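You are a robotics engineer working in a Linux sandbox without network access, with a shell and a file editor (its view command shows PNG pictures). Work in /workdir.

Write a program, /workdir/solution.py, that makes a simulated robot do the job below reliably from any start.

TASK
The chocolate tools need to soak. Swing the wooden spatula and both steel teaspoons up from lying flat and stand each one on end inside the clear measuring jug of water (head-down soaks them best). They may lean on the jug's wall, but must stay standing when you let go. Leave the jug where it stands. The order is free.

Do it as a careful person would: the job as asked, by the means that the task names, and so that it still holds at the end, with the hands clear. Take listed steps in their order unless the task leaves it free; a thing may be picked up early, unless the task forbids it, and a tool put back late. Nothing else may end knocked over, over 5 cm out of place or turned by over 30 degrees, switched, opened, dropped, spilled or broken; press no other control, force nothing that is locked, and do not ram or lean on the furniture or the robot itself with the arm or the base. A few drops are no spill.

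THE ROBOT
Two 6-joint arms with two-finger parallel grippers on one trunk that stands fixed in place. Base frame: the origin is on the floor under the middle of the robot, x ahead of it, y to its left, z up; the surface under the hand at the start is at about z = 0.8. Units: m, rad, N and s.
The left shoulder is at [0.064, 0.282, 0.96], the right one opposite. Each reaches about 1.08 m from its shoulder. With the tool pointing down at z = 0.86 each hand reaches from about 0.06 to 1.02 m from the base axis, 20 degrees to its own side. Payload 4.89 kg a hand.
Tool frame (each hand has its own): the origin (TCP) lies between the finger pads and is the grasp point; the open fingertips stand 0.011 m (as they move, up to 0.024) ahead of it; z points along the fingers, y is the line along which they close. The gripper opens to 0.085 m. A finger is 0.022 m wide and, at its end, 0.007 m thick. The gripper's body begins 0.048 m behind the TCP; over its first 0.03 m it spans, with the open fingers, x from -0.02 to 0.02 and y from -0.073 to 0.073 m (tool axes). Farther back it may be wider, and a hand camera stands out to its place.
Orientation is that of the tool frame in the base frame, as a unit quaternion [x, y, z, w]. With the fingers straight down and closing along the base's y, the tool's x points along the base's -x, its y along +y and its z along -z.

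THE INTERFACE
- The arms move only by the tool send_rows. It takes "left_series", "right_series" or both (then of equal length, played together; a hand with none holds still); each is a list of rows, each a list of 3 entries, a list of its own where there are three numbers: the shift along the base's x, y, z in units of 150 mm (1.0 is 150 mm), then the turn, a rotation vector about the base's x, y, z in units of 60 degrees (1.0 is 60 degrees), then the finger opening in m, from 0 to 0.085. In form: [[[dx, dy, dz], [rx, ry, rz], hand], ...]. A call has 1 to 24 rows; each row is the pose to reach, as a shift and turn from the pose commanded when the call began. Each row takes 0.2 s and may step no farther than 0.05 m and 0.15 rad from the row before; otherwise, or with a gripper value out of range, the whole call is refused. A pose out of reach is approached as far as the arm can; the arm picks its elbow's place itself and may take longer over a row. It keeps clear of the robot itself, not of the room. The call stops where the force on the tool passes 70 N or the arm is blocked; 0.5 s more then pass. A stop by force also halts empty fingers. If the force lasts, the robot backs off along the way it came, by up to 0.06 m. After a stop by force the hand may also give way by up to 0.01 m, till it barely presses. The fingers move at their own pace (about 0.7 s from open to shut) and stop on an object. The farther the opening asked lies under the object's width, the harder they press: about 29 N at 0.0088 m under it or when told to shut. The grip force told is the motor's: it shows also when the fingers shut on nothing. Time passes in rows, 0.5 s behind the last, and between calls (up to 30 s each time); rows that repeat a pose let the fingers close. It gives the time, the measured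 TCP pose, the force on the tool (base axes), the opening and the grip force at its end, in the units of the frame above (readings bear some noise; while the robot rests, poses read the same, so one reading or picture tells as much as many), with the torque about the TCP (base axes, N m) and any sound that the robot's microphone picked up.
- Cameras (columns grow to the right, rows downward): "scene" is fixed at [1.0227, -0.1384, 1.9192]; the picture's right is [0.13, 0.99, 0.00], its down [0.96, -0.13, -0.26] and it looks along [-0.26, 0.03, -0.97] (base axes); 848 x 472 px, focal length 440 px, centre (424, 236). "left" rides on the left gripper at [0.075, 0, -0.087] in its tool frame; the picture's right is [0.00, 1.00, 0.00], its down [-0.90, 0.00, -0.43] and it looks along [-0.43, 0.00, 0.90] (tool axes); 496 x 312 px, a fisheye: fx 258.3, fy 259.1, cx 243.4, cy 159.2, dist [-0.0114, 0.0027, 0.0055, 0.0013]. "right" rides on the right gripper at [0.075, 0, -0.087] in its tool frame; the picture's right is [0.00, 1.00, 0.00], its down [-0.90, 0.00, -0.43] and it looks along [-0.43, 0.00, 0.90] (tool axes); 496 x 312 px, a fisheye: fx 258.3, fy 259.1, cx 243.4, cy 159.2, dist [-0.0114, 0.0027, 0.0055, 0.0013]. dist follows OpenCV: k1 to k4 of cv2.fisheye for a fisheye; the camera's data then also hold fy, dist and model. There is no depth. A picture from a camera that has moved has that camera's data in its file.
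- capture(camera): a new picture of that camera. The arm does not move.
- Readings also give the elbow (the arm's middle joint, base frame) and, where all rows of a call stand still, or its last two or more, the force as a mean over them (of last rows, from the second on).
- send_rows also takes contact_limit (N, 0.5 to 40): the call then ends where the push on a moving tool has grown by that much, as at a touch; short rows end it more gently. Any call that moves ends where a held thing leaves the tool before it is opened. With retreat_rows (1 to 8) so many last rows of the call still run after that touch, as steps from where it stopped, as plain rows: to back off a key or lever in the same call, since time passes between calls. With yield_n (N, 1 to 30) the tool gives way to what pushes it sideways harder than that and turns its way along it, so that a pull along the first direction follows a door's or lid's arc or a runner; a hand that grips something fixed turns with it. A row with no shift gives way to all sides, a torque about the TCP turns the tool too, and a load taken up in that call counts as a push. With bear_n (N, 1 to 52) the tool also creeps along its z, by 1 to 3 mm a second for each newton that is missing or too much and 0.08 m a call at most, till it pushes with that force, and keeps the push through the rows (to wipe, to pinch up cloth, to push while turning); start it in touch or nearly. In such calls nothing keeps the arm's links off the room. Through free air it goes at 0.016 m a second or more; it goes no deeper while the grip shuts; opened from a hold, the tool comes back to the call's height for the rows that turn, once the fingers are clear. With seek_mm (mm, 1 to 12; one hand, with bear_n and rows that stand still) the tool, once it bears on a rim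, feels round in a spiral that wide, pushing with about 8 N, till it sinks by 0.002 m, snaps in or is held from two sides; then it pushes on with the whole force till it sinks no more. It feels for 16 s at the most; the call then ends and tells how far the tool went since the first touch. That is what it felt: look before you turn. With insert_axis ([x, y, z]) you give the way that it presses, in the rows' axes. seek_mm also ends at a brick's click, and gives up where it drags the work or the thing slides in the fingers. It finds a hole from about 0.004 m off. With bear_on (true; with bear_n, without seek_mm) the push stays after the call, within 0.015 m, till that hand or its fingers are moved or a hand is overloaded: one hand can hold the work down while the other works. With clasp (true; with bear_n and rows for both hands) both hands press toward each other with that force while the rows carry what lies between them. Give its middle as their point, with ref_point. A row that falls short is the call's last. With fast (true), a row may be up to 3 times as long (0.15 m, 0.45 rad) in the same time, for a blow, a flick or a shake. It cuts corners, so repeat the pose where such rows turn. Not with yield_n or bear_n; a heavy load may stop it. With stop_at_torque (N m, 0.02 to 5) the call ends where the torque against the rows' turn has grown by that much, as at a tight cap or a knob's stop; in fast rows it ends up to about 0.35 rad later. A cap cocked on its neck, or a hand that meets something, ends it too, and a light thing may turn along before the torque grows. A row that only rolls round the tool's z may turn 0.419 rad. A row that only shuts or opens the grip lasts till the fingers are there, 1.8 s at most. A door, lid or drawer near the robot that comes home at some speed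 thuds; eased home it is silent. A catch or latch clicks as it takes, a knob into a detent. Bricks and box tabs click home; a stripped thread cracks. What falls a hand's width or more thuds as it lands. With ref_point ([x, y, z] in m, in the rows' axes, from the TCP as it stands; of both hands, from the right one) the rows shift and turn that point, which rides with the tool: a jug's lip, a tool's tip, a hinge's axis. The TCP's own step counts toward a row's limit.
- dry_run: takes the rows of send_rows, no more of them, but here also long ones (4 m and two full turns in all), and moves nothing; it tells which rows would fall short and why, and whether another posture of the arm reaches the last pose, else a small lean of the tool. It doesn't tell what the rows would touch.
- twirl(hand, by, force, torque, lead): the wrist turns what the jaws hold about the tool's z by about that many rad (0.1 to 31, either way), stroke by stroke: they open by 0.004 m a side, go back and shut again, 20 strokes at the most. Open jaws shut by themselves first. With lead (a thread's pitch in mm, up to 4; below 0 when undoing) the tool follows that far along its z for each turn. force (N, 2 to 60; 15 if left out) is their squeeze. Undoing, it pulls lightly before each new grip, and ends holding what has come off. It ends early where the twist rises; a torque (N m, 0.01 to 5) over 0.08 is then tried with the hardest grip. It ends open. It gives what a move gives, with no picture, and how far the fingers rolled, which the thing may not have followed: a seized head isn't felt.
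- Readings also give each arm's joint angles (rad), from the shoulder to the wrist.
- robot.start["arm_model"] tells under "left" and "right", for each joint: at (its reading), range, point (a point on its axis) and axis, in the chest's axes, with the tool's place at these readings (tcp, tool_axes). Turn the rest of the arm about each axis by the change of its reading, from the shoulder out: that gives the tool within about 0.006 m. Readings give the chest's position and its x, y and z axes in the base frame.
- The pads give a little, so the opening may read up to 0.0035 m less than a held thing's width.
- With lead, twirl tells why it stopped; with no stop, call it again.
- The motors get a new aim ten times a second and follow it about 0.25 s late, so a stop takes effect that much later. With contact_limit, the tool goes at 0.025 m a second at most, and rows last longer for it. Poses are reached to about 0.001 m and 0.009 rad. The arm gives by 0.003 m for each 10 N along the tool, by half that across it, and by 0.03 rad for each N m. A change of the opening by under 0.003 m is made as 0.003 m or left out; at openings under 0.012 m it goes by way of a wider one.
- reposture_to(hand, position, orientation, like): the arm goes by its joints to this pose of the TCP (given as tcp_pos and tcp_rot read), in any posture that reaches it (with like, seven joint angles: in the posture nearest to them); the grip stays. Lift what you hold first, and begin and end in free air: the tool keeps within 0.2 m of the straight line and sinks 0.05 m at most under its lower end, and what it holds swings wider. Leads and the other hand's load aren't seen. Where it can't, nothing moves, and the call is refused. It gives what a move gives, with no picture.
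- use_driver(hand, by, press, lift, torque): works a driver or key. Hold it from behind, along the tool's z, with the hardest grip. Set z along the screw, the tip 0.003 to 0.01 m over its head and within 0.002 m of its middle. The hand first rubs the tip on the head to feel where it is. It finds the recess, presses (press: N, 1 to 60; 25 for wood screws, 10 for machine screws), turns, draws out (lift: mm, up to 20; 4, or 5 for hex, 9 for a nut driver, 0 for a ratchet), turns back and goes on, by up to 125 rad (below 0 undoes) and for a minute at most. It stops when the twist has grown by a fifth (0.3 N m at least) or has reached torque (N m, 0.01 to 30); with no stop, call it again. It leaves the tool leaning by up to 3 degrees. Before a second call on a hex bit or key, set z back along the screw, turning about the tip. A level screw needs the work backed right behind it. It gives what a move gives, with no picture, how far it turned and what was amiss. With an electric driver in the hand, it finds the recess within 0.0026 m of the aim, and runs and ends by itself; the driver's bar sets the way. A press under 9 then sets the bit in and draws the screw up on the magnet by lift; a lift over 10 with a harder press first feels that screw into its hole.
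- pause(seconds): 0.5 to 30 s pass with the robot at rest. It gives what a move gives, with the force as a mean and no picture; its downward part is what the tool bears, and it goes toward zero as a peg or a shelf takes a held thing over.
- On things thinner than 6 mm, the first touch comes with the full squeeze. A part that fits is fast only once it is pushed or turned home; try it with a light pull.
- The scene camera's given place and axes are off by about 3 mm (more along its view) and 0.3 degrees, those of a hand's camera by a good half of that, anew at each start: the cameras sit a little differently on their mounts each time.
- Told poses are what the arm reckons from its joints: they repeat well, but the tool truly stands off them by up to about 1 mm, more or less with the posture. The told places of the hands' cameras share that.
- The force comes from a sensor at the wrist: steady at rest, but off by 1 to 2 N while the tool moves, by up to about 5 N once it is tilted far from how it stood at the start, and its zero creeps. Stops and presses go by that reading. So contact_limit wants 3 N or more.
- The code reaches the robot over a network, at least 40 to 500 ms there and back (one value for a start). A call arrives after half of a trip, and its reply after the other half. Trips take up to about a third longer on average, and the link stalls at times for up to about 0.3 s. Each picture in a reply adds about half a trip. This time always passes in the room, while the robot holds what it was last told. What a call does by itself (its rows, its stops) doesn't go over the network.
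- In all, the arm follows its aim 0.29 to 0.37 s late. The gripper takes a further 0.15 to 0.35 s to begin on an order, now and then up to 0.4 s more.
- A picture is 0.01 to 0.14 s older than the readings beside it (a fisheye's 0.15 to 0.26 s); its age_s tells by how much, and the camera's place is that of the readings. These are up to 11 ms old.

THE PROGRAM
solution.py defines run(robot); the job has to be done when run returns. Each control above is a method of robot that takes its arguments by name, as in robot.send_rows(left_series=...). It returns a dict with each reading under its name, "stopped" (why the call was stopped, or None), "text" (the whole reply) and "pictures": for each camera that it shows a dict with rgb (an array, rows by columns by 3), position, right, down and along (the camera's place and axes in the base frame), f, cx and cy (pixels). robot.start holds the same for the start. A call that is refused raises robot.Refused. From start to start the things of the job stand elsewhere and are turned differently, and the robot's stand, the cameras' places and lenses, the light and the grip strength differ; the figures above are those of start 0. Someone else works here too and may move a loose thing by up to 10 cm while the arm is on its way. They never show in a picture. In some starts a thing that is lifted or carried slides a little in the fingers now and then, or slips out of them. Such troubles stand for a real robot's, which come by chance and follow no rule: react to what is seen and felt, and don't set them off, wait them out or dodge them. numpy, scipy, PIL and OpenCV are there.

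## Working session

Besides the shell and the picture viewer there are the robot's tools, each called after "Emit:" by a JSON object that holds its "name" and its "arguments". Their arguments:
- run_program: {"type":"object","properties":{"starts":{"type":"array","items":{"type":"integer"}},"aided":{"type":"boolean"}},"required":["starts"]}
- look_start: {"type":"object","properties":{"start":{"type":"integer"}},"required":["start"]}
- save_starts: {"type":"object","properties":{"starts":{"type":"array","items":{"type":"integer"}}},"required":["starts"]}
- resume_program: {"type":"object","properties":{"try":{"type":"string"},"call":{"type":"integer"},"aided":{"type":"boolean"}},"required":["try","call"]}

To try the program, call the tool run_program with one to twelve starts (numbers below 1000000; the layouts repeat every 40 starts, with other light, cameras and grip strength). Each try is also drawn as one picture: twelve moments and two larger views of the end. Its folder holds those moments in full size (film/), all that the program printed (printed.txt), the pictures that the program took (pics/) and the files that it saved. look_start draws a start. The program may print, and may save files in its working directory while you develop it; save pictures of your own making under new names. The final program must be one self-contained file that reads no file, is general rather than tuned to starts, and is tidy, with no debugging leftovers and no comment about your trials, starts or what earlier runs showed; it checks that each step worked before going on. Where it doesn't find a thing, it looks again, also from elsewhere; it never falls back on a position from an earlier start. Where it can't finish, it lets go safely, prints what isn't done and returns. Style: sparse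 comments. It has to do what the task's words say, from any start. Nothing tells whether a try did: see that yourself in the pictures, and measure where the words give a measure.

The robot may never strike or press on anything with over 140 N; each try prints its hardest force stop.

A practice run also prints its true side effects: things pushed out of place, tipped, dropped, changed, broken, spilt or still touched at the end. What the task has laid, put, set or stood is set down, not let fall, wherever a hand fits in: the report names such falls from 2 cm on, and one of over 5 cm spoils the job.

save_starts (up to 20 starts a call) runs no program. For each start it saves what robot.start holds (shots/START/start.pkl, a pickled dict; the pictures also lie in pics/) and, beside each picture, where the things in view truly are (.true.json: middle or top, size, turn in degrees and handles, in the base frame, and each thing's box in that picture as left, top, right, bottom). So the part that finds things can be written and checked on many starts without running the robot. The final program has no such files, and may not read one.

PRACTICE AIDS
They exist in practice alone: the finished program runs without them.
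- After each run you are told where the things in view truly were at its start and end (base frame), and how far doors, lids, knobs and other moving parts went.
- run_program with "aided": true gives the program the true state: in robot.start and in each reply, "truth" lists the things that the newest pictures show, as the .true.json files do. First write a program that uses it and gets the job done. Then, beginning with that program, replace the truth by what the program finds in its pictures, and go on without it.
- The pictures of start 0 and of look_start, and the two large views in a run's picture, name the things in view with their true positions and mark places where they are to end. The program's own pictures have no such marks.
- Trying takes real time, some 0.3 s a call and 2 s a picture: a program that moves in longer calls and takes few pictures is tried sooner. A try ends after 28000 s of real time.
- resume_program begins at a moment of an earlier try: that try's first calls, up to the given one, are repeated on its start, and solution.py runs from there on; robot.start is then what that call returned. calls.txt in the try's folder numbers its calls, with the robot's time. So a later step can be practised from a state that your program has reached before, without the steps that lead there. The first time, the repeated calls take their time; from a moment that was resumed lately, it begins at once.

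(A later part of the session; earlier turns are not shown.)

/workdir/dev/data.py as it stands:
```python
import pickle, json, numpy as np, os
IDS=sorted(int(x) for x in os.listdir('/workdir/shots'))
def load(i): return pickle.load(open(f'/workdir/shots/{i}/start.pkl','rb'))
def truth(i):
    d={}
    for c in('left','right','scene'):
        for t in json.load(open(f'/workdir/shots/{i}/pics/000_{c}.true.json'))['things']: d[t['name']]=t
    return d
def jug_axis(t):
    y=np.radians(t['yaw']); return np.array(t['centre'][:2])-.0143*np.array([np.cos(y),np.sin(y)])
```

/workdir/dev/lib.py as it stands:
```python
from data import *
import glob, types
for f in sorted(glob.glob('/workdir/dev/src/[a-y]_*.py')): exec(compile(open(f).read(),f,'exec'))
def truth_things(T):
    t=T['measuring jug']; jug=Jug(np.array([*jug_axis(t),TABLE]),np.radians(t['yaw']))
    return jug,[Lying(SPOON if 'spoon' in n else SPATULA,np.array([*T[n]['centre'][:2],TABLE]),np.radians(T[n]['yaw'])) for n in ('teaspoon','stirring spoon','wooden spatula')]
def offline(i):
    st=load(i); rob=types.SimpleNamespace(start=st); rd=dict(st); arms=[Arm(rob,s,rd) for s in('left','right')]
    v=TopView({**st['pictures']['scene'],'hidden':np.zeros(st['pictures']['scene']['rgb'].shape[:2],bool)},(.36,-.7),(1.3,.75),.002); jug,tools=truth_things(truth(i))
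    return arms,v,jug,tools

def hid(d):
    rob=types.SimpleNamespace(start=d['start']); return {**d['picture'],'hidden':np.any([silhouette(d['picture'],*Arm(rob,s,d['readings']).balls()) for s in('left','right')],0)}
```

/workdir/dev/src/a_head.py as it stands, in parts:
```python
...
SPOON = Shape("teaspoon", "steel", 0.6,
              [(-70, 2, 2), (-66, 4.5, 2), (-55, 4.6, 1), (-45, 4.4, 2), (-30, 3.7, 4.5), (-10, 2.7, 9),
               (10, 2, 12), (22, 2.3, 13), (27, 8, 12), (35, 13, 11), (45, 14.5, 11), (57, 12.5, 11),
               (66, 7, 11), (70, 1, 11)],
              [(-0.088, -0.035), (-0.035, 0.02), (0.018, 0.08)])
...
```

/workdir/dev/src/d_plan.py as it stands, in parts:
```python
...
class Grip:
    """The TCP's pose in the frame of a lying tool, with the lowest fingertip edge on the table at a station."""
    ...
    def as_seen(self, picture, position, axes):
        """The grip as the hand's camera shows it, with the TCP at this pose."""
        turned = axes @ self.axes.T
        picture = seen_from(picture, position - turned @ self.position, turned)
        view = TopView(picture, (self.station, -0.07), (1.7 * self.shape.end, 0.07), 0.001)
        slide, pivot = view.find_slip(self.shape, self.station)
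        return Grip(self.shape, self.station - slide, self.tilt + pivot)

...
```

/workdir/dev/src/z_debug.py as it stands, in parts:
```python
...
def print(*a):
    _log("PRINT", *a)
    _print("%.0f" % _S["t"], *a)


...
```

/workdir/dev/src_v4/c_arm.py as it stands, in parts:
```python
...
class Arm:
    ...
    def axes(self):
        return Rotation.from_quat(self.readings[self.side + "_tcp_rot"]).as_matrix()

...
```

```bash
cd /workdir/dev; cat > t23.py <<'EOF'
from lib import *
import sys,re
out=[]
for r in sorted(sum([glob.glob('/workdir/runs/'+a+'*') for a in sys.argv[1:]],[])):
    L=open(r+'/log.txt').read().splitlines(); g0=None
    for l in L:
        m=re.search(r'rows pick_up . 1 .* gap (0\.00\d+)',l)
        if m: g0=float(m.group(1))
        if ' PIC ' in l and l.split()[4].endswith('put_in/look_at_jug'):
            f=r+'/c%03d.pkl'%int(l.split()[2]); d=pickle.load(open(f,'rb')); e=d['extra']
            if e[1]!='teaspoon': continue
            s=e[0]; P=np.array(d['readings'][s+'_tcp_pos']); A=Rotation.from_quat(d['readings'][s+'_tcp_rot']).as_matrix()
            t=[t for k,t in d['now'].items() if k in 'LR' and t['centre'][2]>.95]
            if not t: continue
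            t=t[0]; g=Grip(SPOON,e[2],e[3]); turned=A@g.axes.T; O=P-turned@g.position
            c=(np.array(t['centre'])-O)@turned
            yaw,tilt=np.radians(t['yaw']),np.radians(t['tilt'])
            h=(np.array(t['handles'][0])-O)@turned
            out.append(dict(f=f,g0=g0,gap=d['readings'][s+'_finger_gap'],c=c,h=h,t=t,turned=turned,O=O,P=P,A=A,g=g))
pickle.dump([{k:v for k,v in o.items() if k!='g'}|{'e':(o['g'].station,o['g'].tilt)} for o in out],open('held.pkl','wb'))
for o in sorted(out,key=lambda o:o['c'][0]):
    d=pickle.load(open(o['f'],'rb')); n=o['g'].as_seen(hid(d),o['P'],o['A'])
    print(o['f'][14:].ljust(22),o['g0'],o['gap'],'t%3d'%o['t']['tilt'],'centre',(1000*o['c']).round(),'est slide %3.0f pivot %5.2f'%(1000*(o['g'].station-n.station),n.tilt-o['g'].tilt))
EOF
OMP_NUM_THREADS=1 python t23.py 017 018 019 020 021
```

```text
021_start139/c021.pkl  0.0084 0.0072 t114 centre [-25.   0.   9.] est slide  -4 pivot  0.36
021_start139/c052.pkl  0.008 0.0068 t 65 centre [-25.   1.   5.] est slide  -0 pivot  0.35
021_start139/c020.pkl  0.0084 0.0072 t115 centre [-21.  -1.   8.] est slide  -4 pivot  0.36
021_start139/c051.pkl  0.008 0.0072 t 63 centre [-16.  -0.   6.] est slide   0 pivot  0.23
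021_start139/c050.pkl  0.008 0.0076 t 62 centre [-11.   0.   6.] est slide  -1 pivot  0.12
021_start139/c019.pkl  0.0084 0.008 t116 centre [-11.  -0.   8.] est slide  -2 pivot  0.36
021_start139/c049.pkl  0.008 0.0076 t 62 centre [-10.   0.   6.] est slide   0 pivot  0.14
018_start46/c011.pkl   0.008 0.0077 t 66 centre [-8.  0.  6.] est slide  -6 pivot  0.06
021_start139/c055.pkl  0.008 0.0076 t 61 centre [-7. -0.  7.] est slide   1 pivot  0.10
019_start92/c012.pkl   0.008 0.0076 t 68 centre [-7.  0.  5.] est slide  -6 pivot  0.10
019_start96/c026.pkl   0.0081 0.0081 t 68 centre [-7.  0.  5.] est slide  -2 pivot  0.07
021_start124/c021.pkl  0.008 0.0077 t 72 centre [-6. -0.  3.] est slide  -3 pivot  0.16
021_start124/c033.pkl  0.008 0.008 t 71 centre [-6. -0.  4.] est slide  -4 pivot  0.12
020_start59/c011.pkl   0.008 0.008 t 66 centre [-5. -1.  7.] est slide  -2 pivot  0.04
021_start139/c027.pkl  0.0084 0.0084 t118 centre [-5. -0.  8.] est slide  -1 pivot  0.23
020_start127/c015.pkl  0.0082 0.0082 t 66 centre [-5.  0.  7.] est slide  -0 pivot  0.05
021_start139/c018.pkl  0.0084 0.0084 t118 centre [-4. -0.  8.] est slide  -1 pivot  0.24
019_start97/c024.pkl   0.0082 0.0082 t 67 centre [-4. -0.  5.] est slide  -4 pivot  0.08
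017_start47/c012.pkl   0.008 0.008 t 67 centre [-4. -0.  5.] est slide  -2 pivot  0.05
018_start44/c011.pkl   0.0083 0.0079 t 68 centre [-4. -0.  5.] est slide  -1 pivot  0.08
017_start3/c005.pkl    0.0081 0.0081 t 65 centre [-4. -0.  7.] est slide  -1 pivot  0.01
020_start123/c015.pkl  0.008 0.008 t 65 centre [-3. -0.  8.] est slide  -1 pivot -0.02
018_start50/c006.pkl   0.008 0.008 t 68 centre [-3. -1.  8.] est slide   0 pivot  0.00
019_start97/c012.pkl   0.0082 0.0082 t 66 centre [-3.  0.  6.] est slide  -3 pivot  0.08
017_start19/c016.pkl   0.008 0.008 t 65 centre [-3. -0.  7.] est slide  -2 pivot  0.00
019_start96/c023.pkl   0.0076 0.0076 t 62 centre [-3.  1.  7.] est slide  -1 pivot  0.03
021_start120/c025.pkl  0.0076 0.0076 t 68 centre [-3.  1.  8.] est slide   2 pivot  0.02
019_start96/c015.pkl   0.0081 0.0081 t 63 centre [-3. -0.  7.] est slide   1 pivot  0.02
017_start56/c014.pkl   0.008 0.008 t 67 centre [-3. -1.  6.] est slide  -3 pivot  0.07
019_start96/c019.pkl   0.0081 0.0081 t 67 centre [-3. -0.  7.] est slide   2 pivot  0.03
019_start93/c010.pkl   0.0079 0.0079 t 66 centre [-3.  0.  6.] est slide  -2 pivot  0.02
018_start49/c005.pkl   0.0077 0.0077 t 66 centre [-3. -0.  8.] est slide  -1 pivot  0.01
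018_start53/c005.pkl   0.0081 0.0081 t 67 centre [-2.  0.  7.] est slide   2 pivot -0.02
020_start59/c026.pkl   0.0076 0.0076 t 66 centre [-2.  0.  7.] est slide   1 pivot  0.01
018_start49/c013.pkl   0.0081 0.0081 t 65 centre [-2. -0.  7.] est slide  -1 pivot  0.00
020_start59/c022.pkl   0.0076 0.0076 t 62 centre [-2.  1.  7.] est slide   2 pivot  0.05
020_start88/c023.pkl   0.0076 0.0076 t 67 centre [-2. -0.  7.] est slide   2 pivot  0.03
018_start41/c008.pkl   0.0075 0.0075 t 67 centre [-2.  0.  8.] est slide   1 pivot -0.00
020_start89/c005.pkl   0.0076 0.0076 t 68 centre [-2.  1.  7.] est slide   0 pivot  0.00
018_start50/c018.pkl   0.008 0.008 t 67 centre [-2.  1.  7.] est slide  -1 pivot  0.00
018_start41/c023.pkl   0.0081 0.0081 t 65 centre [-2. -0.  7.] est slide  -2 pivot -0.01
021_start131/c013.pkl  0.008 0.008 t 64 centre [-2. -1.  7.] est slide  -2 pivot  0.01
017_start3/c012.pkl    0.0081 0.0081 t 62 centre [-2. -1.  7.] est slide   3 pivot  0.04
018_start50/c015.pkl   0.0076 0.0028 t100 centre [-2.  4.  5.] est slide  -1 pivot  0.08
018_start52/c005.pkl   0.0081 0.0081 t 64 centre [-2.  0.  8.] est slide  -1 pivot -0.00
020_start84/c004.pkl   0.008 0.008 t 65 centre [-2. -0.  8.] est slide   1 pivot -0.01
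020_start125/c014.pkl  0.0082 0.0082 t 65 centre [-2. -1.  7.] est slide  -1 pivot  0.00
018_start0/c005.pkl    0.008 0.0077 t 66 centre [-2.  0.  7.] est slide   2 pivot  0.01
020_start94/c011.pkl   0.0081 0.0081 t 65 centre [-2. -0.  6.] est slide  -1 pivot  0.02
017_start0/c005.pkl    0.008 0.008 t 66 centre [-2.  0.  7.] est slide   1 pivot  0.01
020_start94/c005.pkl   0.0081 0.0081 t 64 centre [-2. -0.  7.] est slide  -2 pivot  0.00
020_start86/c011.pkl   0.0079 0.0079 t 65 centre [-2. -0.  7.] est slide  -0 pivot  0.00
019_start81/c025.pkl   0.0076 0.0076 t 67 centre [-2.  1.  6.] est slide   0 pivot  0.03
018_start52/c010.pkl   0.0081 0.0081 t 64 centre [-1. -0.  8.] est slide  -0 pivot -0.00
019_start80/c019.pkl   0.0088 0.0085 t104 centre [-1. -0.  1.] est slide  -4 pivot  0.36
017_start47/c006.pkl   0.008 0.008 t 66 centre [-1. -1.  7.] est slide   2 pivot  0.02
018_start46/c005.pkl   0.008 0.008 t 66 centre [-1.  1.  7.] est slide  -1 pivot  0.01
017_start10/c006.pkl   0.008 0.008 t 68 centre [-1.  1.  7.] est slide  -1 pivot  0.01
018_start40/c005.pkl   0.008 0.008 t 65 centre [-1.  0.  7.] est slide  -1 pivot  0.01
021_start124/c026.pkl  0.008 0.008 t 62 centre [-1. -1.  8.] est slide   2 pivot  0.03
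019_start81/c006.pkl   0.0079 0.0079 t 66 centre [-1. -1.  7.] est slide   0 pivot  0.00
019_start81/c021.pkl   0.0079 0.0079 t 66 centre [-1. -0.  7.] est slide   1 pivot  0.03
019_start85/c033.pkl   0.008 0.008 t 67 centre [-1. -1.  7.] est slide  -0 pivot  0.00
017_start55/c013.pkl   0.008 0.008 t 64 centre [-1. -0.  7.] est slide  -1 pivot  0.00
021_start122/c016.pkl  0.0085 0.0082 t 61 centre [-1.  0.  6.] est slide  -1 pivot  0.05
021_start122/c021.pkl  0.0082 0.0075 t 68 centre [-1.  0.  8.] est slide   0 pivot  0.01
019_start96/c010.pkl   0.0084 0.0081 t 64 centre [-1.  0.  4.] est slide  -1 pivot  0.10
017_start55/c007.pkl   0.008 0.008 t 64 centre [-1. -0.  7.] est slide   0 pivot  0.01
020_start89/c013.pkl   0.0079 0.0079 t 62 centre [-1. -0.  8.] est slide   2 pivot  0.00
018_start51/c008.pkl   0.008 0.008 t 65 centre [-1.  0.  7.] est slide   0 pivot  0.00
019_start82/c007.pkl   0.008 0.008 t 65 centre [-1.  0.  7.] est slide   1 pivot -0.01
019_start90/c012.pkl   0.008 0.008 t 66 centre [-0. -0.  8.] est slide   0 pivot  0.01
021_start124/c016.pkl  0.008 0.0029 t100 centre [-0.  3.  1.] est slide  -2 pivot  0.17
018_start42/c005.pkl   0.0081 0.0081 t 65 centre [-0.  0.  8.] est slide   0 pivot  0.00
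018_start51/c013.pkl   0.008 0.008 t 60 centre [-0. -1.  8.] est slide   1 pivot -0.02
020_start86/c005.pkl   0.0079 0.0079 t 65 centre [-0.  1.  8.] est slide   1 pivot -0.00
020_start91/c017.pkl   0.0081 0.0081 t 66 centre [-0. -0.  8.] est slide   2 pivot  0.03
019_start85/c018.pkl   0.008 0.008 t 60 centre [-0.  1.  7.] est slide   1 pivot -0.00
021_start120/c022.pkl  0.0076 0.0028 t100 centre [-0.  3.  5.] est slide  -0 pivot  0.12
021_start121/c019.pkl  0.0082 0.0082 t 65 centre [-0.  0.  7.] est slide  -0 pivot -0.00
021_start122/c025.pkl  0.0082 0.0082 t 62 centre [-0.  0.  8.] est slide   1 pivot  0.02
018_start40/c012.pkl   0.008 0.008 t 61 centre [-0.  0.  7.] est slide   2 pivot  0.01
018_start42/c012.pkl   0.0081 0.0081 t 59 centre [-0.  1.  7.] est slide   1 pivot -0.00
020_start127/c007.pkl  0.0082 0.0082 t 65 centre [-0.  0.  8.] est slide   0 pivot -0.00
017_start48/c006.pkl   0.008 0.008 t 66 centre [-0. -1.  8.] est slide   2 pivot  0.02
019_start85/c029.pkl   0.008 0.008 t 66 centre [-0. -0.  7.] est slide   2 pivot  0.01
021_start121/c013.pkl  0.0082 0.0082 t 65 centre [0. 1. 7.] est slide   1 pivot -0.00
017_start54/c011.pkl   0.0079 0.0079 t 65 centre [0. 0. 8.] est slide   1 pivot -0.00
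017_start48/c013.pkl   0.008 0.008 t 65 centre [0. 0. 7.] est slide   2 pivot -0.02
020_start95/c011.pkl   0.0083 0.0083 t 65 centre [0. 0. 8.] est slide   1 pivot -0.01
019_start81/c029.pkl   0.0079 0.0079 t 65 centre [0. 1. 6.] est slide  -1 pivot  0.01
017_start54/c005.pkl   0.0079 0.0079 t 65 centre [ 0. -1.  7.] est slide  -1 pivot -0.00
018_start53/c010.pkl   0.0081 0.0081 t 65 centre [ 0. -0.  7.] est slide  -1 pivot  0.00
020_start98/c014.pkl   0.0079 0.0079 t 65 centre [0. 0. 7.] est slide   0 pivot -0.03
017_start19/c008.pkl   0.008 0.008 t 67 centre [0. 0. 7.] est slide   2 pivot  0.05
019_start81/c017.pkl   0.0079 0.0079 t 61 centre [0. 1. 7.] est slide  -0 pivot  0.00
020_start98/c006.pkl   0.0079 0.0079 t 67 centre [1. 1. 8.] est slide   1 pivot  0.02
017_start57/c012.pkl   0.0081 0.0081 t 66 centre [1. 1. 7.] est slide   0 pivot  0.00
020_start125/c009.pkl  0.0085 0.0082 t 65 centre [1. 0. 6.] est slide   0 pivot  0.03
019_start90/c018.pkl   0.008 0.008 t 67 centre [ 1. -0.  7.] est slide   0 pivot  0.03
019_start92/c006.pkl   0.0084 0.008 t 67 centre [ 1. -0.  5.] est slide   0 pivot  0.06
020_start95/c005.pkl   0.0081 0.0081 t 67 centre [ 1. -0.  8.] est slide   1 pivot  0.00
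020_start84/c009.pkl   0.0084 0.0084 t 65 centre [ 1. -1.  7.] est slide   0 pivot -0.00
017_start58/c008.pkl   0.0083 0.0083 t 65 centre [1. 1. 7.] est slide   2 pivot -0.00
017_start57/c005.pkl   0.0081 0.0081 t 67 centre [1. 1. 7.] est slide   2 pivot  0.02
019_start87/c004.pkl   0.008 0.008 t 60 centre [1. 0. 8.] est slide   2 pivot -0.00
019_start87/c010.pkl   0.0084 0.0084 t 65 centre [ 1. -1.  7.] est slide   1 pivot -0.01
018_start44/c006.pkl   0.0079 0.0079 t 66 centre [ 1. -0.  7.] est slide   0 pivot  0.01
019_start85/c014.pkl   0.008 0.008 t 67 centre [1. 2. 7.] est slide   2 pivot -0.00
018_start43/c018.pkl   0.0084 0.0079 t 65 centre [1. 0. 7.] est slide   2 pivot  0.00
018_start0/c013.pkl    0.008 0.008 t 67 centre [ 1. -0.  6.] est slide   0 pivot  0.00
021_start131/c019.pkl  0.008 0.008 t 67 centre [1. 0. 7.] est slide   1 pivot -0.00
021_start120/c015.pkl  0.0084 0.0084 t 60 centre [1. 0. 7.] est slide   1 pivot -0.01
019_start83/c018.pkl   0.0081 0.0081 t 63 centre [ 2. -0.  6.] est slide   1 pivot  0.02
017_start45/c005.pkl   0.0084 0.0084 t 65 centre [ 2. -0.  8.] est slide   2 pivot -0.02
021_start124/c013.pkl  0.008 0.0029 t 98 centre [ 2. -4.  6.] est slide  -1 pivot  0.02
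020_start91/c013.pkl   0.0081 0.0022 t100 centre [2. 2. 6.] est slide  -1 pivot  0.04
017_start45/c013.pkl   0.008 0.008 t 67 centre [ 2. -0.  7.] est slide   1 pivot  0.00
020_start123/c009.pkl  0.008 0.008 t 62 centre [ 2. -1.  8.] est slide   2 pivot -0.02
020_start88/c008.pkl   0.008 0.008 t 62 centre [2. 0. 8.] est slide   1 pivot  0.02
018_start43/c023.pkl   0.0079 0.0079 t 63 centre [2. 1. 7.] est slide   1 pivot  0.02
019_start83/c022.pkl   0.0081 0.0081 t 66 centre [ 2. -0.  6.] est slide   0 pivot  0.00
019_start83/c026.pkl   0.0081 0.0081 t 62 centre [ 2. -0.  6.] est slide   0 pivot  0.01
019_start82/c015.pkl   0.0083 0.0083 t 65 centre [2. 1. 8.] est slide   1 pivot -0.01
019_start83/c031.pkl   0.0083 0.0083 t 65 centre [2. 1. 6.] est slide   0 pivot -0.00
018_start43/c027.pkl   0.0079 0.0079 t 62 centre [2. 1. 8.] est slide   1 pivot  0.01
019_start83/c007.pkl   0.0083 0.0081 t 65 centre [ 2. -0.  7.] est slide   1 pivot  0.00
019_start80/c008.pkl   0.0081 0.0081 t 68 centre [3. 1. 7.] est slide   3 pivot  0.00
019_start93/c005.pkl   0.0084 0.0084 t 65 centre [3. 0. 8.] est slide   2 pivot -0.03
019_start80/c012.pkl   0.0085 0.0085 t 66 centre [3. 0. 7.] est slide   3 pivot  0.00
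020_start91/c010.pkl   0.0081 0.0022 t100 centre [3. 2. 5.] est slide  -2 pivot  0.02
017_start57/c019.pkl   0.0084 0.0084 t 68 centre [3. 0. 6.] est slide   2 pivot  0.00
017_start58/c014.pkl   0.0079 0.0079 t 66 centre [3. 0. 7.] est slide   2 pivot  0.00
017_start10/c020.pkl   0.0087 0.0087 t113 centre [3. 0. 8.] est slide   0 pivot  0.11
018_start43/c013.pkl   0.0079 0.0079 t 61 centre [4. 0. 7.] est slide   3 pivot -0.00
019_start99/c023.pkl   0.0088 0.0088 t112 centre [ 4. -0.  8.] est slide   0 pivot  0.10
019_start99/c018.pkl   0.0088 0.0088 t112 centre [ 5. -1.  8.] est slide   0 pivot  0.04
019_start80/c022.pkl   0.0088 0.0088 t113 centre [7. 0. 8.] est slide   0 pivot  0.12
017_start56/c025.pkl   0.0087 0.0087 t118 centre [7. 1. 8.] est slide   2 pivot  0.19
```

```bash
cd /workdir/dev; cat build.sh; wc -l src/*.py; cat src/a_head.py src/b_see.py
```

```text
#!/bin/bash
cd /workdir/dev
if [ "$1" = final ]; then cat src/[a-y]_*.py > ../solution.py; else cat src/[a-z]_*.py > ../solution.py; fi
python -m py_compile ../solution.py && wc -l ../solution.py
  148 src/a_head.py
  276 src/b_see.py
  203 src/c_arm.py
  334 src/d_plan.py
  327 src/e_job.py
  120 src/z_debug.py
 1408 total
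"""Stand the wooden spatula and both teaspoons head-down in the measuring jug.

Each tool is pinched by its handle with the hand leaning toward the head, swung upright and
lowered until it touches the jug's floor. A tool that cannot be pinched that way where it
lies is first laid on a bare spot nearer the robot, or dragged a little with a fingertip.
"""
from collections import Counter
from contextlib import suppress
from dataclasses import dataclass
from functools import cache, partial
from itertools import chain, product

import cv2
import numpy as np
from scipy import ndimage
from scipy.spatial.transform import Rotation

UP = np.array([0.0, 0.0, 1.0])
TABLE = 0.8
COMPASS = np.radians(np.arange(0, 360, 3))

JUG_FLOOR, JUG_WATER, JUG_RIM = TABLE + 0.006, TABLE + 0.05, TABLE + 0.145
BASE_RADIUS, WATER_RADIUS, RIM_RADIUS = 0.047, 0.049, 0.0595


def heading(angle):
    angle = np.asarray(angle, float)
    return np.stack([np.cos(angle), np.sin(angle), np.zeros_like(angle)], -1)


def bearing(vector):
    return np.arctan2(vector[..., 1], vector[..., 0])


def dot(a, b):
    return (a * b).sum(-1)


def unit(vector):
    return vector / np.linalg.norm(vector, axis=-1, keepdims=True)


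def wrap(angle):
    return (angle + np.pi) % (2 * np.pi) - np.pi


def grid(*axes):
    return np.array(list(product(*axes)), float)


def span(half, step):
    return np.arange(-round(half / step), round(half / step) + 1) * step


def level_axes(yaw):
    along = heading(yaw)
    return np.stack([along, np.cross(UP, along), np.broadcast_to(UP, along.shape)], -1)


def carried(position, axes, points):
    """Points of a moving frame, for any number of its poses."""
    return np.asarray(position)[..., None, :] + points @ np.swapaxes(axes, -1, -2)


class Shape:
    """A flat-lying tool: half width and height along its axis, with the head toward +x."""

    def __init__(self, name, colour, trust, profile, parts):
        self.name, self.colour, self.trust, self.parts = name, colour, trust, parts
        self.stations, self.widths, self.heights = np.array(profile).T / 1000
        self.end = self.stations[-1]
        self.tip = np.array([self.end, 0, self.heights[-1]])
        along = np.linspace(-self.end, self.end, round(2 * self.end / 0.01) + 1)
        self.points = np.array([[u, side * self.width(u), self.height(u)] for u in along for side in (-1, 1)])

    def width(self, u):
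        return np.interp(u, self.stations, self.widths)

    def height(self, u):
        return np.interp(u, self.stations, self.heights)

    @cache
    def outline(self, start=-1, stop=1):
        """Evenly spaced points round the tool's edge, the edge's direction at each, and points just outside."""
        side = np.column_stack([self.stations, self.widths])
        corners = np.vstack([side, side[::-1] * [1, -1], side[:1]])
        way = np.concatenate([[0], np.cumsum(np.linalg.norm(np.diff(corners, axis=0), axis=1))])
        marks = np.linspace(0, way[-1], 160, endpoint=False)
        u, v = (np.interp(marks, way, c) for c in corners.T)
        angles = np.arctan2(np.roll(v, -1) - np.roll(v, 1), np.roll(u, -1) - np.roll(u, 1))
        keep = (u >= start) & (u < stop)
        points = np.column_stack([u, v, self.height(u)])[keep]
        return points, angles[keep], points + 0.016 * heading(angles[keep] + np.pi / 2)

    @cache
    def patch(self, start, stop, blur):
        """Points on and around a stretch of the tool, and how far the tool covers each."""
        reach = self.width(np.linspace(start, stop, 20)).max() + 0.008
        u, v = grid(np.linspace(start, stop, 28), np.linspace(-reach, reach, 19)).T
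        inside = np.minimum(self.width(u) - np.abs(v), self.end - np.abs(u))
        return np.column_stack([u, v, self.height(u)]), np.clip(0.5 + inside / blur, 0, 1)


SPOON = Shape("teaspoon", "steel", 0.6,
              [(-70, 2, 2), (-66, 4.5, 2), (-55, 4.6, 1), (-45, 4.4, 2), (-30, 3.7, 4.5), (-10, 2.7, 9),
               (10, 2, 12), (22, 2.3, 13), (27, 8, 12), (35, 13, 11), (45, 14.5, 11), (57, 12.5, 11),
               (66, 7, 11), (70, 1, 11)],
              [(-0.088, -0.035), (-0.035, 0.02), (0.018, 0.08)])
SPATULA = Shape("spatula", "red", 0.25,
                [(-148.5, 2, 7), (-143, 6.5, 7), (-135, 7.5, 7), (-125, 6.5, 7), (-115, 5, 6), (70, 5, 6),
                 (78, 7, 6), (100, 26, 6), (110, 28, 6), (143, 26, 6), (148.5, 15, 6)],
                [(-0.162, -0.06), (-0.06, 0.07), (0.07, 0.162)])
FACE_DOWN = Rotation.from_euler("Y", 0.07).as_matrix() * [1, 1, -1]


@dataclass
class Lying:
    shape: Shape
    position: np.ndarray
    yaw: float
    score: float = 1.0

    @property
    def points(self):
        return carried(self.position, level_axes(self.yaw), self.shape.points)

    def covers(self, places, margin):
        x, y, _ = np.moveaxis((places - self.position) @ level_axes(self.yaw), -1, 0)
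        return (np.abs(x) < self.shape.end + margin) & (np.abs(y) < self.shape.width(x) + margin)


@dataclass
class Standing:
    shape: Shape
    side: float
    seen: bool


@dataclass
class Jug:
    position: np.ndarray
    yaw: float
    score: float = 1.0


def apart(a, b):
    return np.linalg.norm(a.position - b.position)


# ---------------------------------------------------------------- seeing

def project(picture, points):
    """Pixel coordinates of base-frame points."""
    d = (points - picture["position"]) @ np.array([picture["right"], picture["down"], picture["along"]]).T
    if picture.get("model") == "fisheye":
        off = np.hypot(d[..., 0], d[..., 1]) + 1e-9
        angle = np.arctan2(off, d[..., 2])
        scale = angle * np.polyval([*picture["dist"][::-1], 1], angle ** 2) / off
    else:
        scale = 1 / np.maximum(d[..., 2], 1e-3)
    return np.stack([picture["cx"] - 0.5 + picture["f"] * scale * d[..., 0],
                     picture["cy"] - 0.5 + picture.get("fy", picture["f"]) * scale * d[..., 1]], -1)


def pixels(image, uv, outside=0):
    uv = uv.astype(np.float32)
    return cv2.remap(image, uv[..., 0], uv[..., 1], cv2.INTER_LINEAR, borderValue=outside)


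def silhouette(picture, centres, radii):
    """The pixels that these balls cover."""
    mask = np.zeros(picture["rgb"].shape[:2], np.uint8)
    depths = (centres - picture["position"]) @ np.array(picture["along"])
    for pixel, depth, radius in zip(project(picture, centres), depths, radii):
        if depth > 1.3 * radius:
            cv2.circle(mask, tuple(int(c) for c in pixel), int(picture["f"] * radius / depth) + 2, 1, -1)
    return mask > 0


def seen_from(picture, origin, axes):
    """The picture as if a tool at this pose lay flat at the origin of the table."""
    turned = {name: np.array(picture[name]) @ axes for name in ("right", "down", "along")}
    return {**picture, **turned, "position": (picture["position"] - origin) @ axes + TABLE * UP}


def correlation(values, model, shrink=0.01):
    """Row-wise correlation with a model over the values that are not NaN, shrunk where they vary little."""
    seen = np.isfinite(values)
    count = np.maximum(seen.sum(-1, keepdims=True), 1)
    a = np.where(seen, values - np.nansum(values, -1, keepdims=True) / count, 0)
    b = seen * (model - (seen * model).sum(-1, keepdims=True) / count)
    spread = np.sqrt(((a * a).sum(-1) + shrink * count[..., 0]) * ((b * b).sum(-1) + 1e-6))
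    return (a * b).sum(-1) / spread


def climb(score, start, steps, rounds):
    """Pattern search with shrinking steps."""
    best, steps = np.array(start, float), np.array(steps, float)
    pattern = grid(*[(-1, -0.5, 0, 0.5, 1)] * len(best))
    for _ in range(rounds):
        trials = best + pattern * steps
        values = score(trials)
        best, steps = trials[values.argmax()], steps * 0.6
    return best, values.max()


def channels(rgb):
    """Lightness, yellowness and redness."""
    r, g, b = np.moveaxis(np.log(rgb.astype(np.float32) + 8), -1, 0)
    return np.array([(r + g + b) / 3, (r + g) / 2 - b, r - g - 0.25 * (g - b)])


class TopView:
    """A picture laid flat on the table, with maps of its edges and of how it differs from bare wood."""

    def __init__(self, picture, low, high, cell):
        self.picture, self.low, self.cell = picture, np.array(low[:2], float), cell
        self.camera = np.array(picture["position"])
        x, y = np.meshgrid(np.arange(low[0], high[0], cell), np.arange(low[1], high[1], cell), indexing="ij")
        self.places = np.stack([x, y, np.full_like(x, TABLE)], -1)
        self.pixel = max(cell, np.linalg.norm(self.places.mean((0, 1)) - self.camera) / picture["f"])
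        uv = project(picture, self.places)
        self.seen = ndimage.binary_erosion(pixels(np.float32(~picture["hidden"]), uv) > 0.99, iterations=3)
        self.rgb = pixels(picture["rgb"], uv)
        self.colour = channels(self.rgb)
        wood = channels(self.background(0.11))
        self.light, self.yellow, self.red = self.colour - wood
        steel = np.maximum(-self.yellow / np.maximum(wood[1], 0.12), -1.1 * self.light - 0.15)
        self.maps = {"steel": self.masked(np.clip(steel, 0, 0.9)),
                     "red": self.masked(np.clip(12 * self.red, -0.6, 1.2))}
        self.grey = self.masked(self.smooth(-self.colour[1] - 0.5 * self.colour[0], max(0.0015, self.pixel) / 2))
        self.edges = self.edge_field()
        oddness = np.maximum(np.abs(self.yellow), 0.4 * np.abs(self.light))
        self.busy = np.float32(np.clip(3 * oddness - 0.2, 0, 1) * self.seen)

    def masked(self, values):
        return np.where(self.seen, values, np.nan).astype(np.float32)

    def smooth(self, values, size):
        return cv2.GaussianBlur(np.nan_to_num(values), (0, 0), size / self.cell)

    def background(self, size):
        step = max(1, round(size / self.cell / 30))
        small = self.rgb[::step, ::step].copy()
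        seen = self.seen[::step, ::step]
        if seen.any():
            small[~seen] = np.median(small[seen], 0)
        return cv2.resize(cv2.medianBlur(small, round(size / self.cell / step) | 1), self.rgb.shape[1::-1])

    def edge_field(self):
        """Cosine and sine of twice the edge direction, faded where there is only grain."""
        gx, gy = np.gradient([weight * self.smooth(c, 0.5 * self.pixel)
                              for weight, c in zip((1, 1, 2), self.colour)], axis=(1, 2))
        xx, yy, xy = (self.smooth((a * b).sum(0), 0.6 * self.pixel) for a, b in ((gx, gx), (gy, gy), (gx, gy)))
        grain = np.percentile((xx + yy)[self.seen], 25) if self.seen.any() else 1.0
        return np.array([yy - xx, -2 * xy]) / (xx + yy + 5 * grain + 1e-12) * self.seen

    def on_table(self, points):
        """Where the camera sees these points against the table."""
        ray = points - self.camera
        return self.camera[:2] + ray[..., :2] * (TABLE - self.camera[2]) / np.minimum(ray[..., 2:], -1e-3)

    def at(self, values, points, outside=np.nan):
        cells = ((self.on_table(points) - self.low) / self.cell)[..., ::-1]
        return pixels(values, cells.reshape(-1, cells.shape[-2], 2), outside).reshape(cells.shape[:-1])

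    def edge_match(self, points, angles):
        cos, sin = (self.at(field.astype(np.float32), points, 0) for field in self.edges)
        return (cos * np.cos(2 * angles) + sin * np.sin(2 * angles)).mean(-1)

    def outline_search(self, points, angles, beside, yaws, count):
        """The best poses (x, y, yaw) of an outline anywhere in the view."""
        level, step = points[:, 2].mean(), round(0.004 / self.cell)
        scale = (self.camera[2] - TABLE) / (self.camera[2] - TABLE - level)
        fields = [self.smooth(field, 0.002)[::step, ::step].astype(np.float32) for field in self.edges]
        weights = np.concatenate([1.5 - np.cos(angles) ** 8, 0.7 * (np.cos(angles) ** 8 - 1.5)])
        points, angles = np.vstack([points, beside]), np.tile(angles, 2)
        half = int(np.linalg.norm(points[:, :2], axis=1).max() * scale / (step * self.cell)) + 2
        best, best_yaw = np.full(fields[0].shape, -np.inf), np.zeros(fields[0].shape)
        for yaw in yaws:
            cells = np.rint((points @ level_axes(yaw).T)[:, :2] * scale / (step * self.cell)).astype(int) + half
            score = 0
            for field, wave in zip(fields, (np.cos, np.sin)):
                kernel = np.zeros((2 * half + 1, 2 * half + 1), np.float32)
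                np.add.at(kernel, tuple(cells.T), wave(2 * (angles + yaw)) * weights)
                score = score + cv2.filter2D(field, -1, kernel, borderType=cv2.BORDER_CONSTANT)
            best_yaw[score > best] = yaw
            best = np.maximum(best, score)
        top = best == ndimage.maximum_filter(best, 7)
        order = np.argsort(-best[top])[:count]
        places = self.camera[:2] + (self.places[::step, ::step][top][order, :2] - self.camera[:2]) / scale
        return np.column_stack([places, best_yaw[top][order]])

    def part_match(self, shape, part, position, axes, unseen):
        """How well a stretch of a tool shows at each of these poses; what is out of view counts as given."""
        (edge, angles, beside), (patch, cover) = shape.outline(*part), shape.patch(*part, 1.7 * self.pixel)
        colours = self.at(self.maps[shape.colour], carried(position, axes, patch))
        share = np.isfinite(colours).mean(-1)
        edges = self.edge_match(carried(position, axes, edge), angles + bearing(axes[..., 0])[:, None])
        match = ((1 - shape.trust) * np.minimum(edges / np.maximum(share, 0.3), 1)
                 + shape.trust * correlation(colours, cover)
                 - 0.4 * self.at(self.busy, carried(position, axes, beside), 0.3).mean(-1))
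        weight = np.minimum(1, 1.6 * share)
        return weight * match + (1 - weight) * unseen

    def tool_match(self, shape, poses):
        def match(level, axes):
            position = np.column_stack([poses[:, :2], np.full(len(poses), level)])
            each = [self.part_match(shape, part, position, axes, unseen)
                    for part, unseen in zip(shape.parts, (0.3, 0.3, 0.0))]
            return 0.35 * np.mean(each, 0) + 0.35 * np.min(each, 0) + 0.3 * each[-1]

        flat = level_axes(poses[:, 2])
        face_down = match(TABLE + 0.015, flat @ FACE_DOWN) - 0.04 if shape is SPOON else -1
        return np.maximum(match(TABLE, flat), face_down)

    def find_tools(self, shape, count=80):
        """Tools of one shape, the best match first."""
        score = partial(self.tool_match, shape)
        poses = self.outline_search(*shape.outline(), np.arange(0, 2 * np.pi, 0.007 / shape.end), count)
        nudges = grid((0,), (-0.002, 0, 0.002), np.array([-0.0025, 0, 0.0025, np.pi * shape.end]) / shape.end)
        trials = np.array([pose + np.column_stack([nudges[:, 1:2] * heading(pose[2] + np.pi / 2)[:2], nudges[:, 2]])
                           for pose in poses])
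        values = np.array([score(trial) for trial in trials])
        found = []
        for i in np.argsort(-values.max(1))[:8]:
            pose = trials[i, values[i].argmax()]
            pose, value = climb(score, pose, (0.005, 0.005, 0.004 / shape.end), 5)
            found.append(Lying(shape, np.array([*pose[:2], TABLE]), wrap(pose[2]), value))
        found.sort(key=lambda tool: -tool.score)
        return [tool for i, tool in enumerate(found) if all(apart(tool, other) > 0.02 for other in found[:i])]

    def find_slip(self, shape, station):
        """How far a tool that should lie at the origin has slid toward its head and pivoted about a station."""
        def score(trials):
            slide, pivot, yaw = trials.T
            axes = Rotation.from_euler("ZY", np.column_stack([yaw, pivot])).as_matrix()
            position = [station, 0, TABLE] + (slide - station)[:, None] * axes[..., 0]
            match = self.part_match(shape, shape.parts[-1], position, axes, 0.2)
            return match - 2000 * slide ** 2 - 0.3 * np.abs(pivot) - 5 * yaw ** 2

        trials = grid((0,), np.radians(range(-6, 19)), np.radians((-2, 0, 2)))
        return climb(score, trials[score(trials).argmax()], (0.004, 0.02, 0.02), 4)[0][:2]

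    def circle_match(self, places, radius, level, contrast):
        """How clearly a level circle shows about each place, greyer inside than out."""
        angles = np.linspace(0, 2 * np.pi, 90, endpoint=False)
        ring, width = heading(angles), max(0.0015, self.pixel)
        centre = np.column_stack([places, np.full(len(places), level)])[:, None]
        inner, outer = (self.at(self.grey, centre + ring * (radius + side * width)) for side in (-1, 1))
        step = np.nan_to_num(np.tanh((inner - outer) / contrast)).mean(1)
        return (step + self.edge_match(centre + ring * radius, angles + np.pi / 2)) / 2

    def water_match(self, places):
        return self.circle_match(places, WATER_RADIUS, JUG_WATER, 0.1)

    def shows_water(self, place):
        """Whether the water's edge shows about a place, as far as it lies in view."""
        edge = place + WATER_RADIUS * heading(COMPASS) + (JUG_WATER - TABLE) * UP
        in_view = np.isfinite(self.at(self.grey, edge)).mean()
        return climb(self.water_match, place[:2], (0.005, 0.005), 4)[1] >= 0.26 * in_view

    def find_jug(self):
        """The place at which both the water's edge and the rim show best."""
        def score(places):
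            water, rim = self.water_match(places), self.circle_match(places, RIM_RADIUS, JUG_RIM, 0.05)
            return 0.4 * water + 0.2 * rim + 0.4 * np.minimum(water, rim)

        angles = np.linspace(0, 2 * np.pi, 90, endpoint=False)
        edge = heading(angles) * WATER_RADIUS + (JUG_WATER - TABLE) * UP
        places = self.outline_search(edge, angles + np.pi / 2, edge - 0.025 * heading(angles), [0], 40)[:, :2]
        place, value = max((climb(score, place, (0.006, 0.006), 5) for place in places[np.argsort(-score(places))[:6]]),
                           key=lambda found: found[1])
        position = np.array([*place, TABLE])
        return Jug(position, self.handle_yaw(position), value)

    def behind(self, jug, points, radius):
        """Which of these places on the table the jug covers in the picture."""
        centres = self.on_table(jug.position + np.linspace(0, JUG_RIM - TABLE, 4)[:, None] * UP)
        return np.linalg.norm(points[..., None, :2] - centres, axis=-1).min(-1) < radius

    def handle_yaw(self, position):
        """The direction in which the jug's handle shows best as a bar with two edges."""
        bar = np.array([[r, 0, 0.132] for r in np.arange(0.066, 0.094, 0.002)])
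        strip = [carried(position, level_axes(COMPASS), bar + [0, v, 0]) for v in (-0.015, -0.009, 0, 0.009, 0.015)]
        grey = self.masked(self.smooth(-self.colour[1], 0.0025))
        left, middle, right = (self.at(grey, points) for points in strip[::2])
        paler = np.nan_to_num(np.tanh((2 * middle - left - right - 0.7 * np.abs(left - right)) / 0.15)).mean(1)
        edges = np.minimum(*(self.edge_match(points, COMPASS[:, None]) for points in strip[1::2]))
        return COMPASS[np.argmax(paler + edges)]

    def find_standing(self, shape, jug, sides):
        """The side on which a handle shows best as it leans from the jug's floor to its wall, and the match."""
        def score(trials):
            out, across, side = trials.T[..., None]
            foot = out[..., None] * heading(side) + across[..., None] * heading(side + np.pi / 2)
            way = (RIM_RADIUS - 0.006) * heading(side) - foot
            way[..., 2] = np.sqrt(np.minimum(4 * shape.end ** 2 - dot(way, way), (JUG_RIM - JUG_FLOOR) ** 2))
            length = np.linspace(shape.end - shape.parts[-1][0], 0.135, 20)[:, None]
            middle = jug.position + (JUG_FLOOR - TABLE) * UP + foot + length * unit(way)
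            wide = shape.width(shape.end - length) * unit(np.cross(way, UP))
            angles = bearing(np.gradient(self.on_table(middle), axis=1))
            edges = [self.edge_match(middle + sign * wide, angles) for sign in (-1, 1)]
            return (np.min(edges, 0) + np.mean(edges, 0)) / 2

        trials = grid((-0.035, -0.015, 0.005, 0.02), span(0.03, 0.003), sides)
        best, value = climb(score, trials[score(trials).argmax()], (0.005, 0.0015, 0.01), 3)
        return best[2], value

    def front_edge(self, before):
        """The table's near edge: the clearest long step from floor to wood in front of a given x."""
        step = np.diff(self.smooth(self.colour[0] + 2 * self.colour[1], 0.003), axis=0)
        step = np.sort(np.where(self.seen[1:] & self.seen[:-1], np.abs(step), 0), axis=1)
        strength = step[:, step.shape[1] // 2:step.shape[1] * 3 // 4].mean(1)
        x = self.places[1:, 0, 0]
        return x[np.where(x < before - 0.04, strength, -1).argmax()]

    def clutter(self):
        """Places that are not bare wood."""
        light, yellow, red = self.colour - channels(self.background(0.3))
        odd = ((np.abs(self.yellow) > 0.13) | (np.abs(self.light) > 0.22) | (np.abs(self.red) > 0.08)
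               | (yellow < -0.2) | (light < -0.5))
        return ndimage.binary_closing(odd & self.seen, iterations=2)
```

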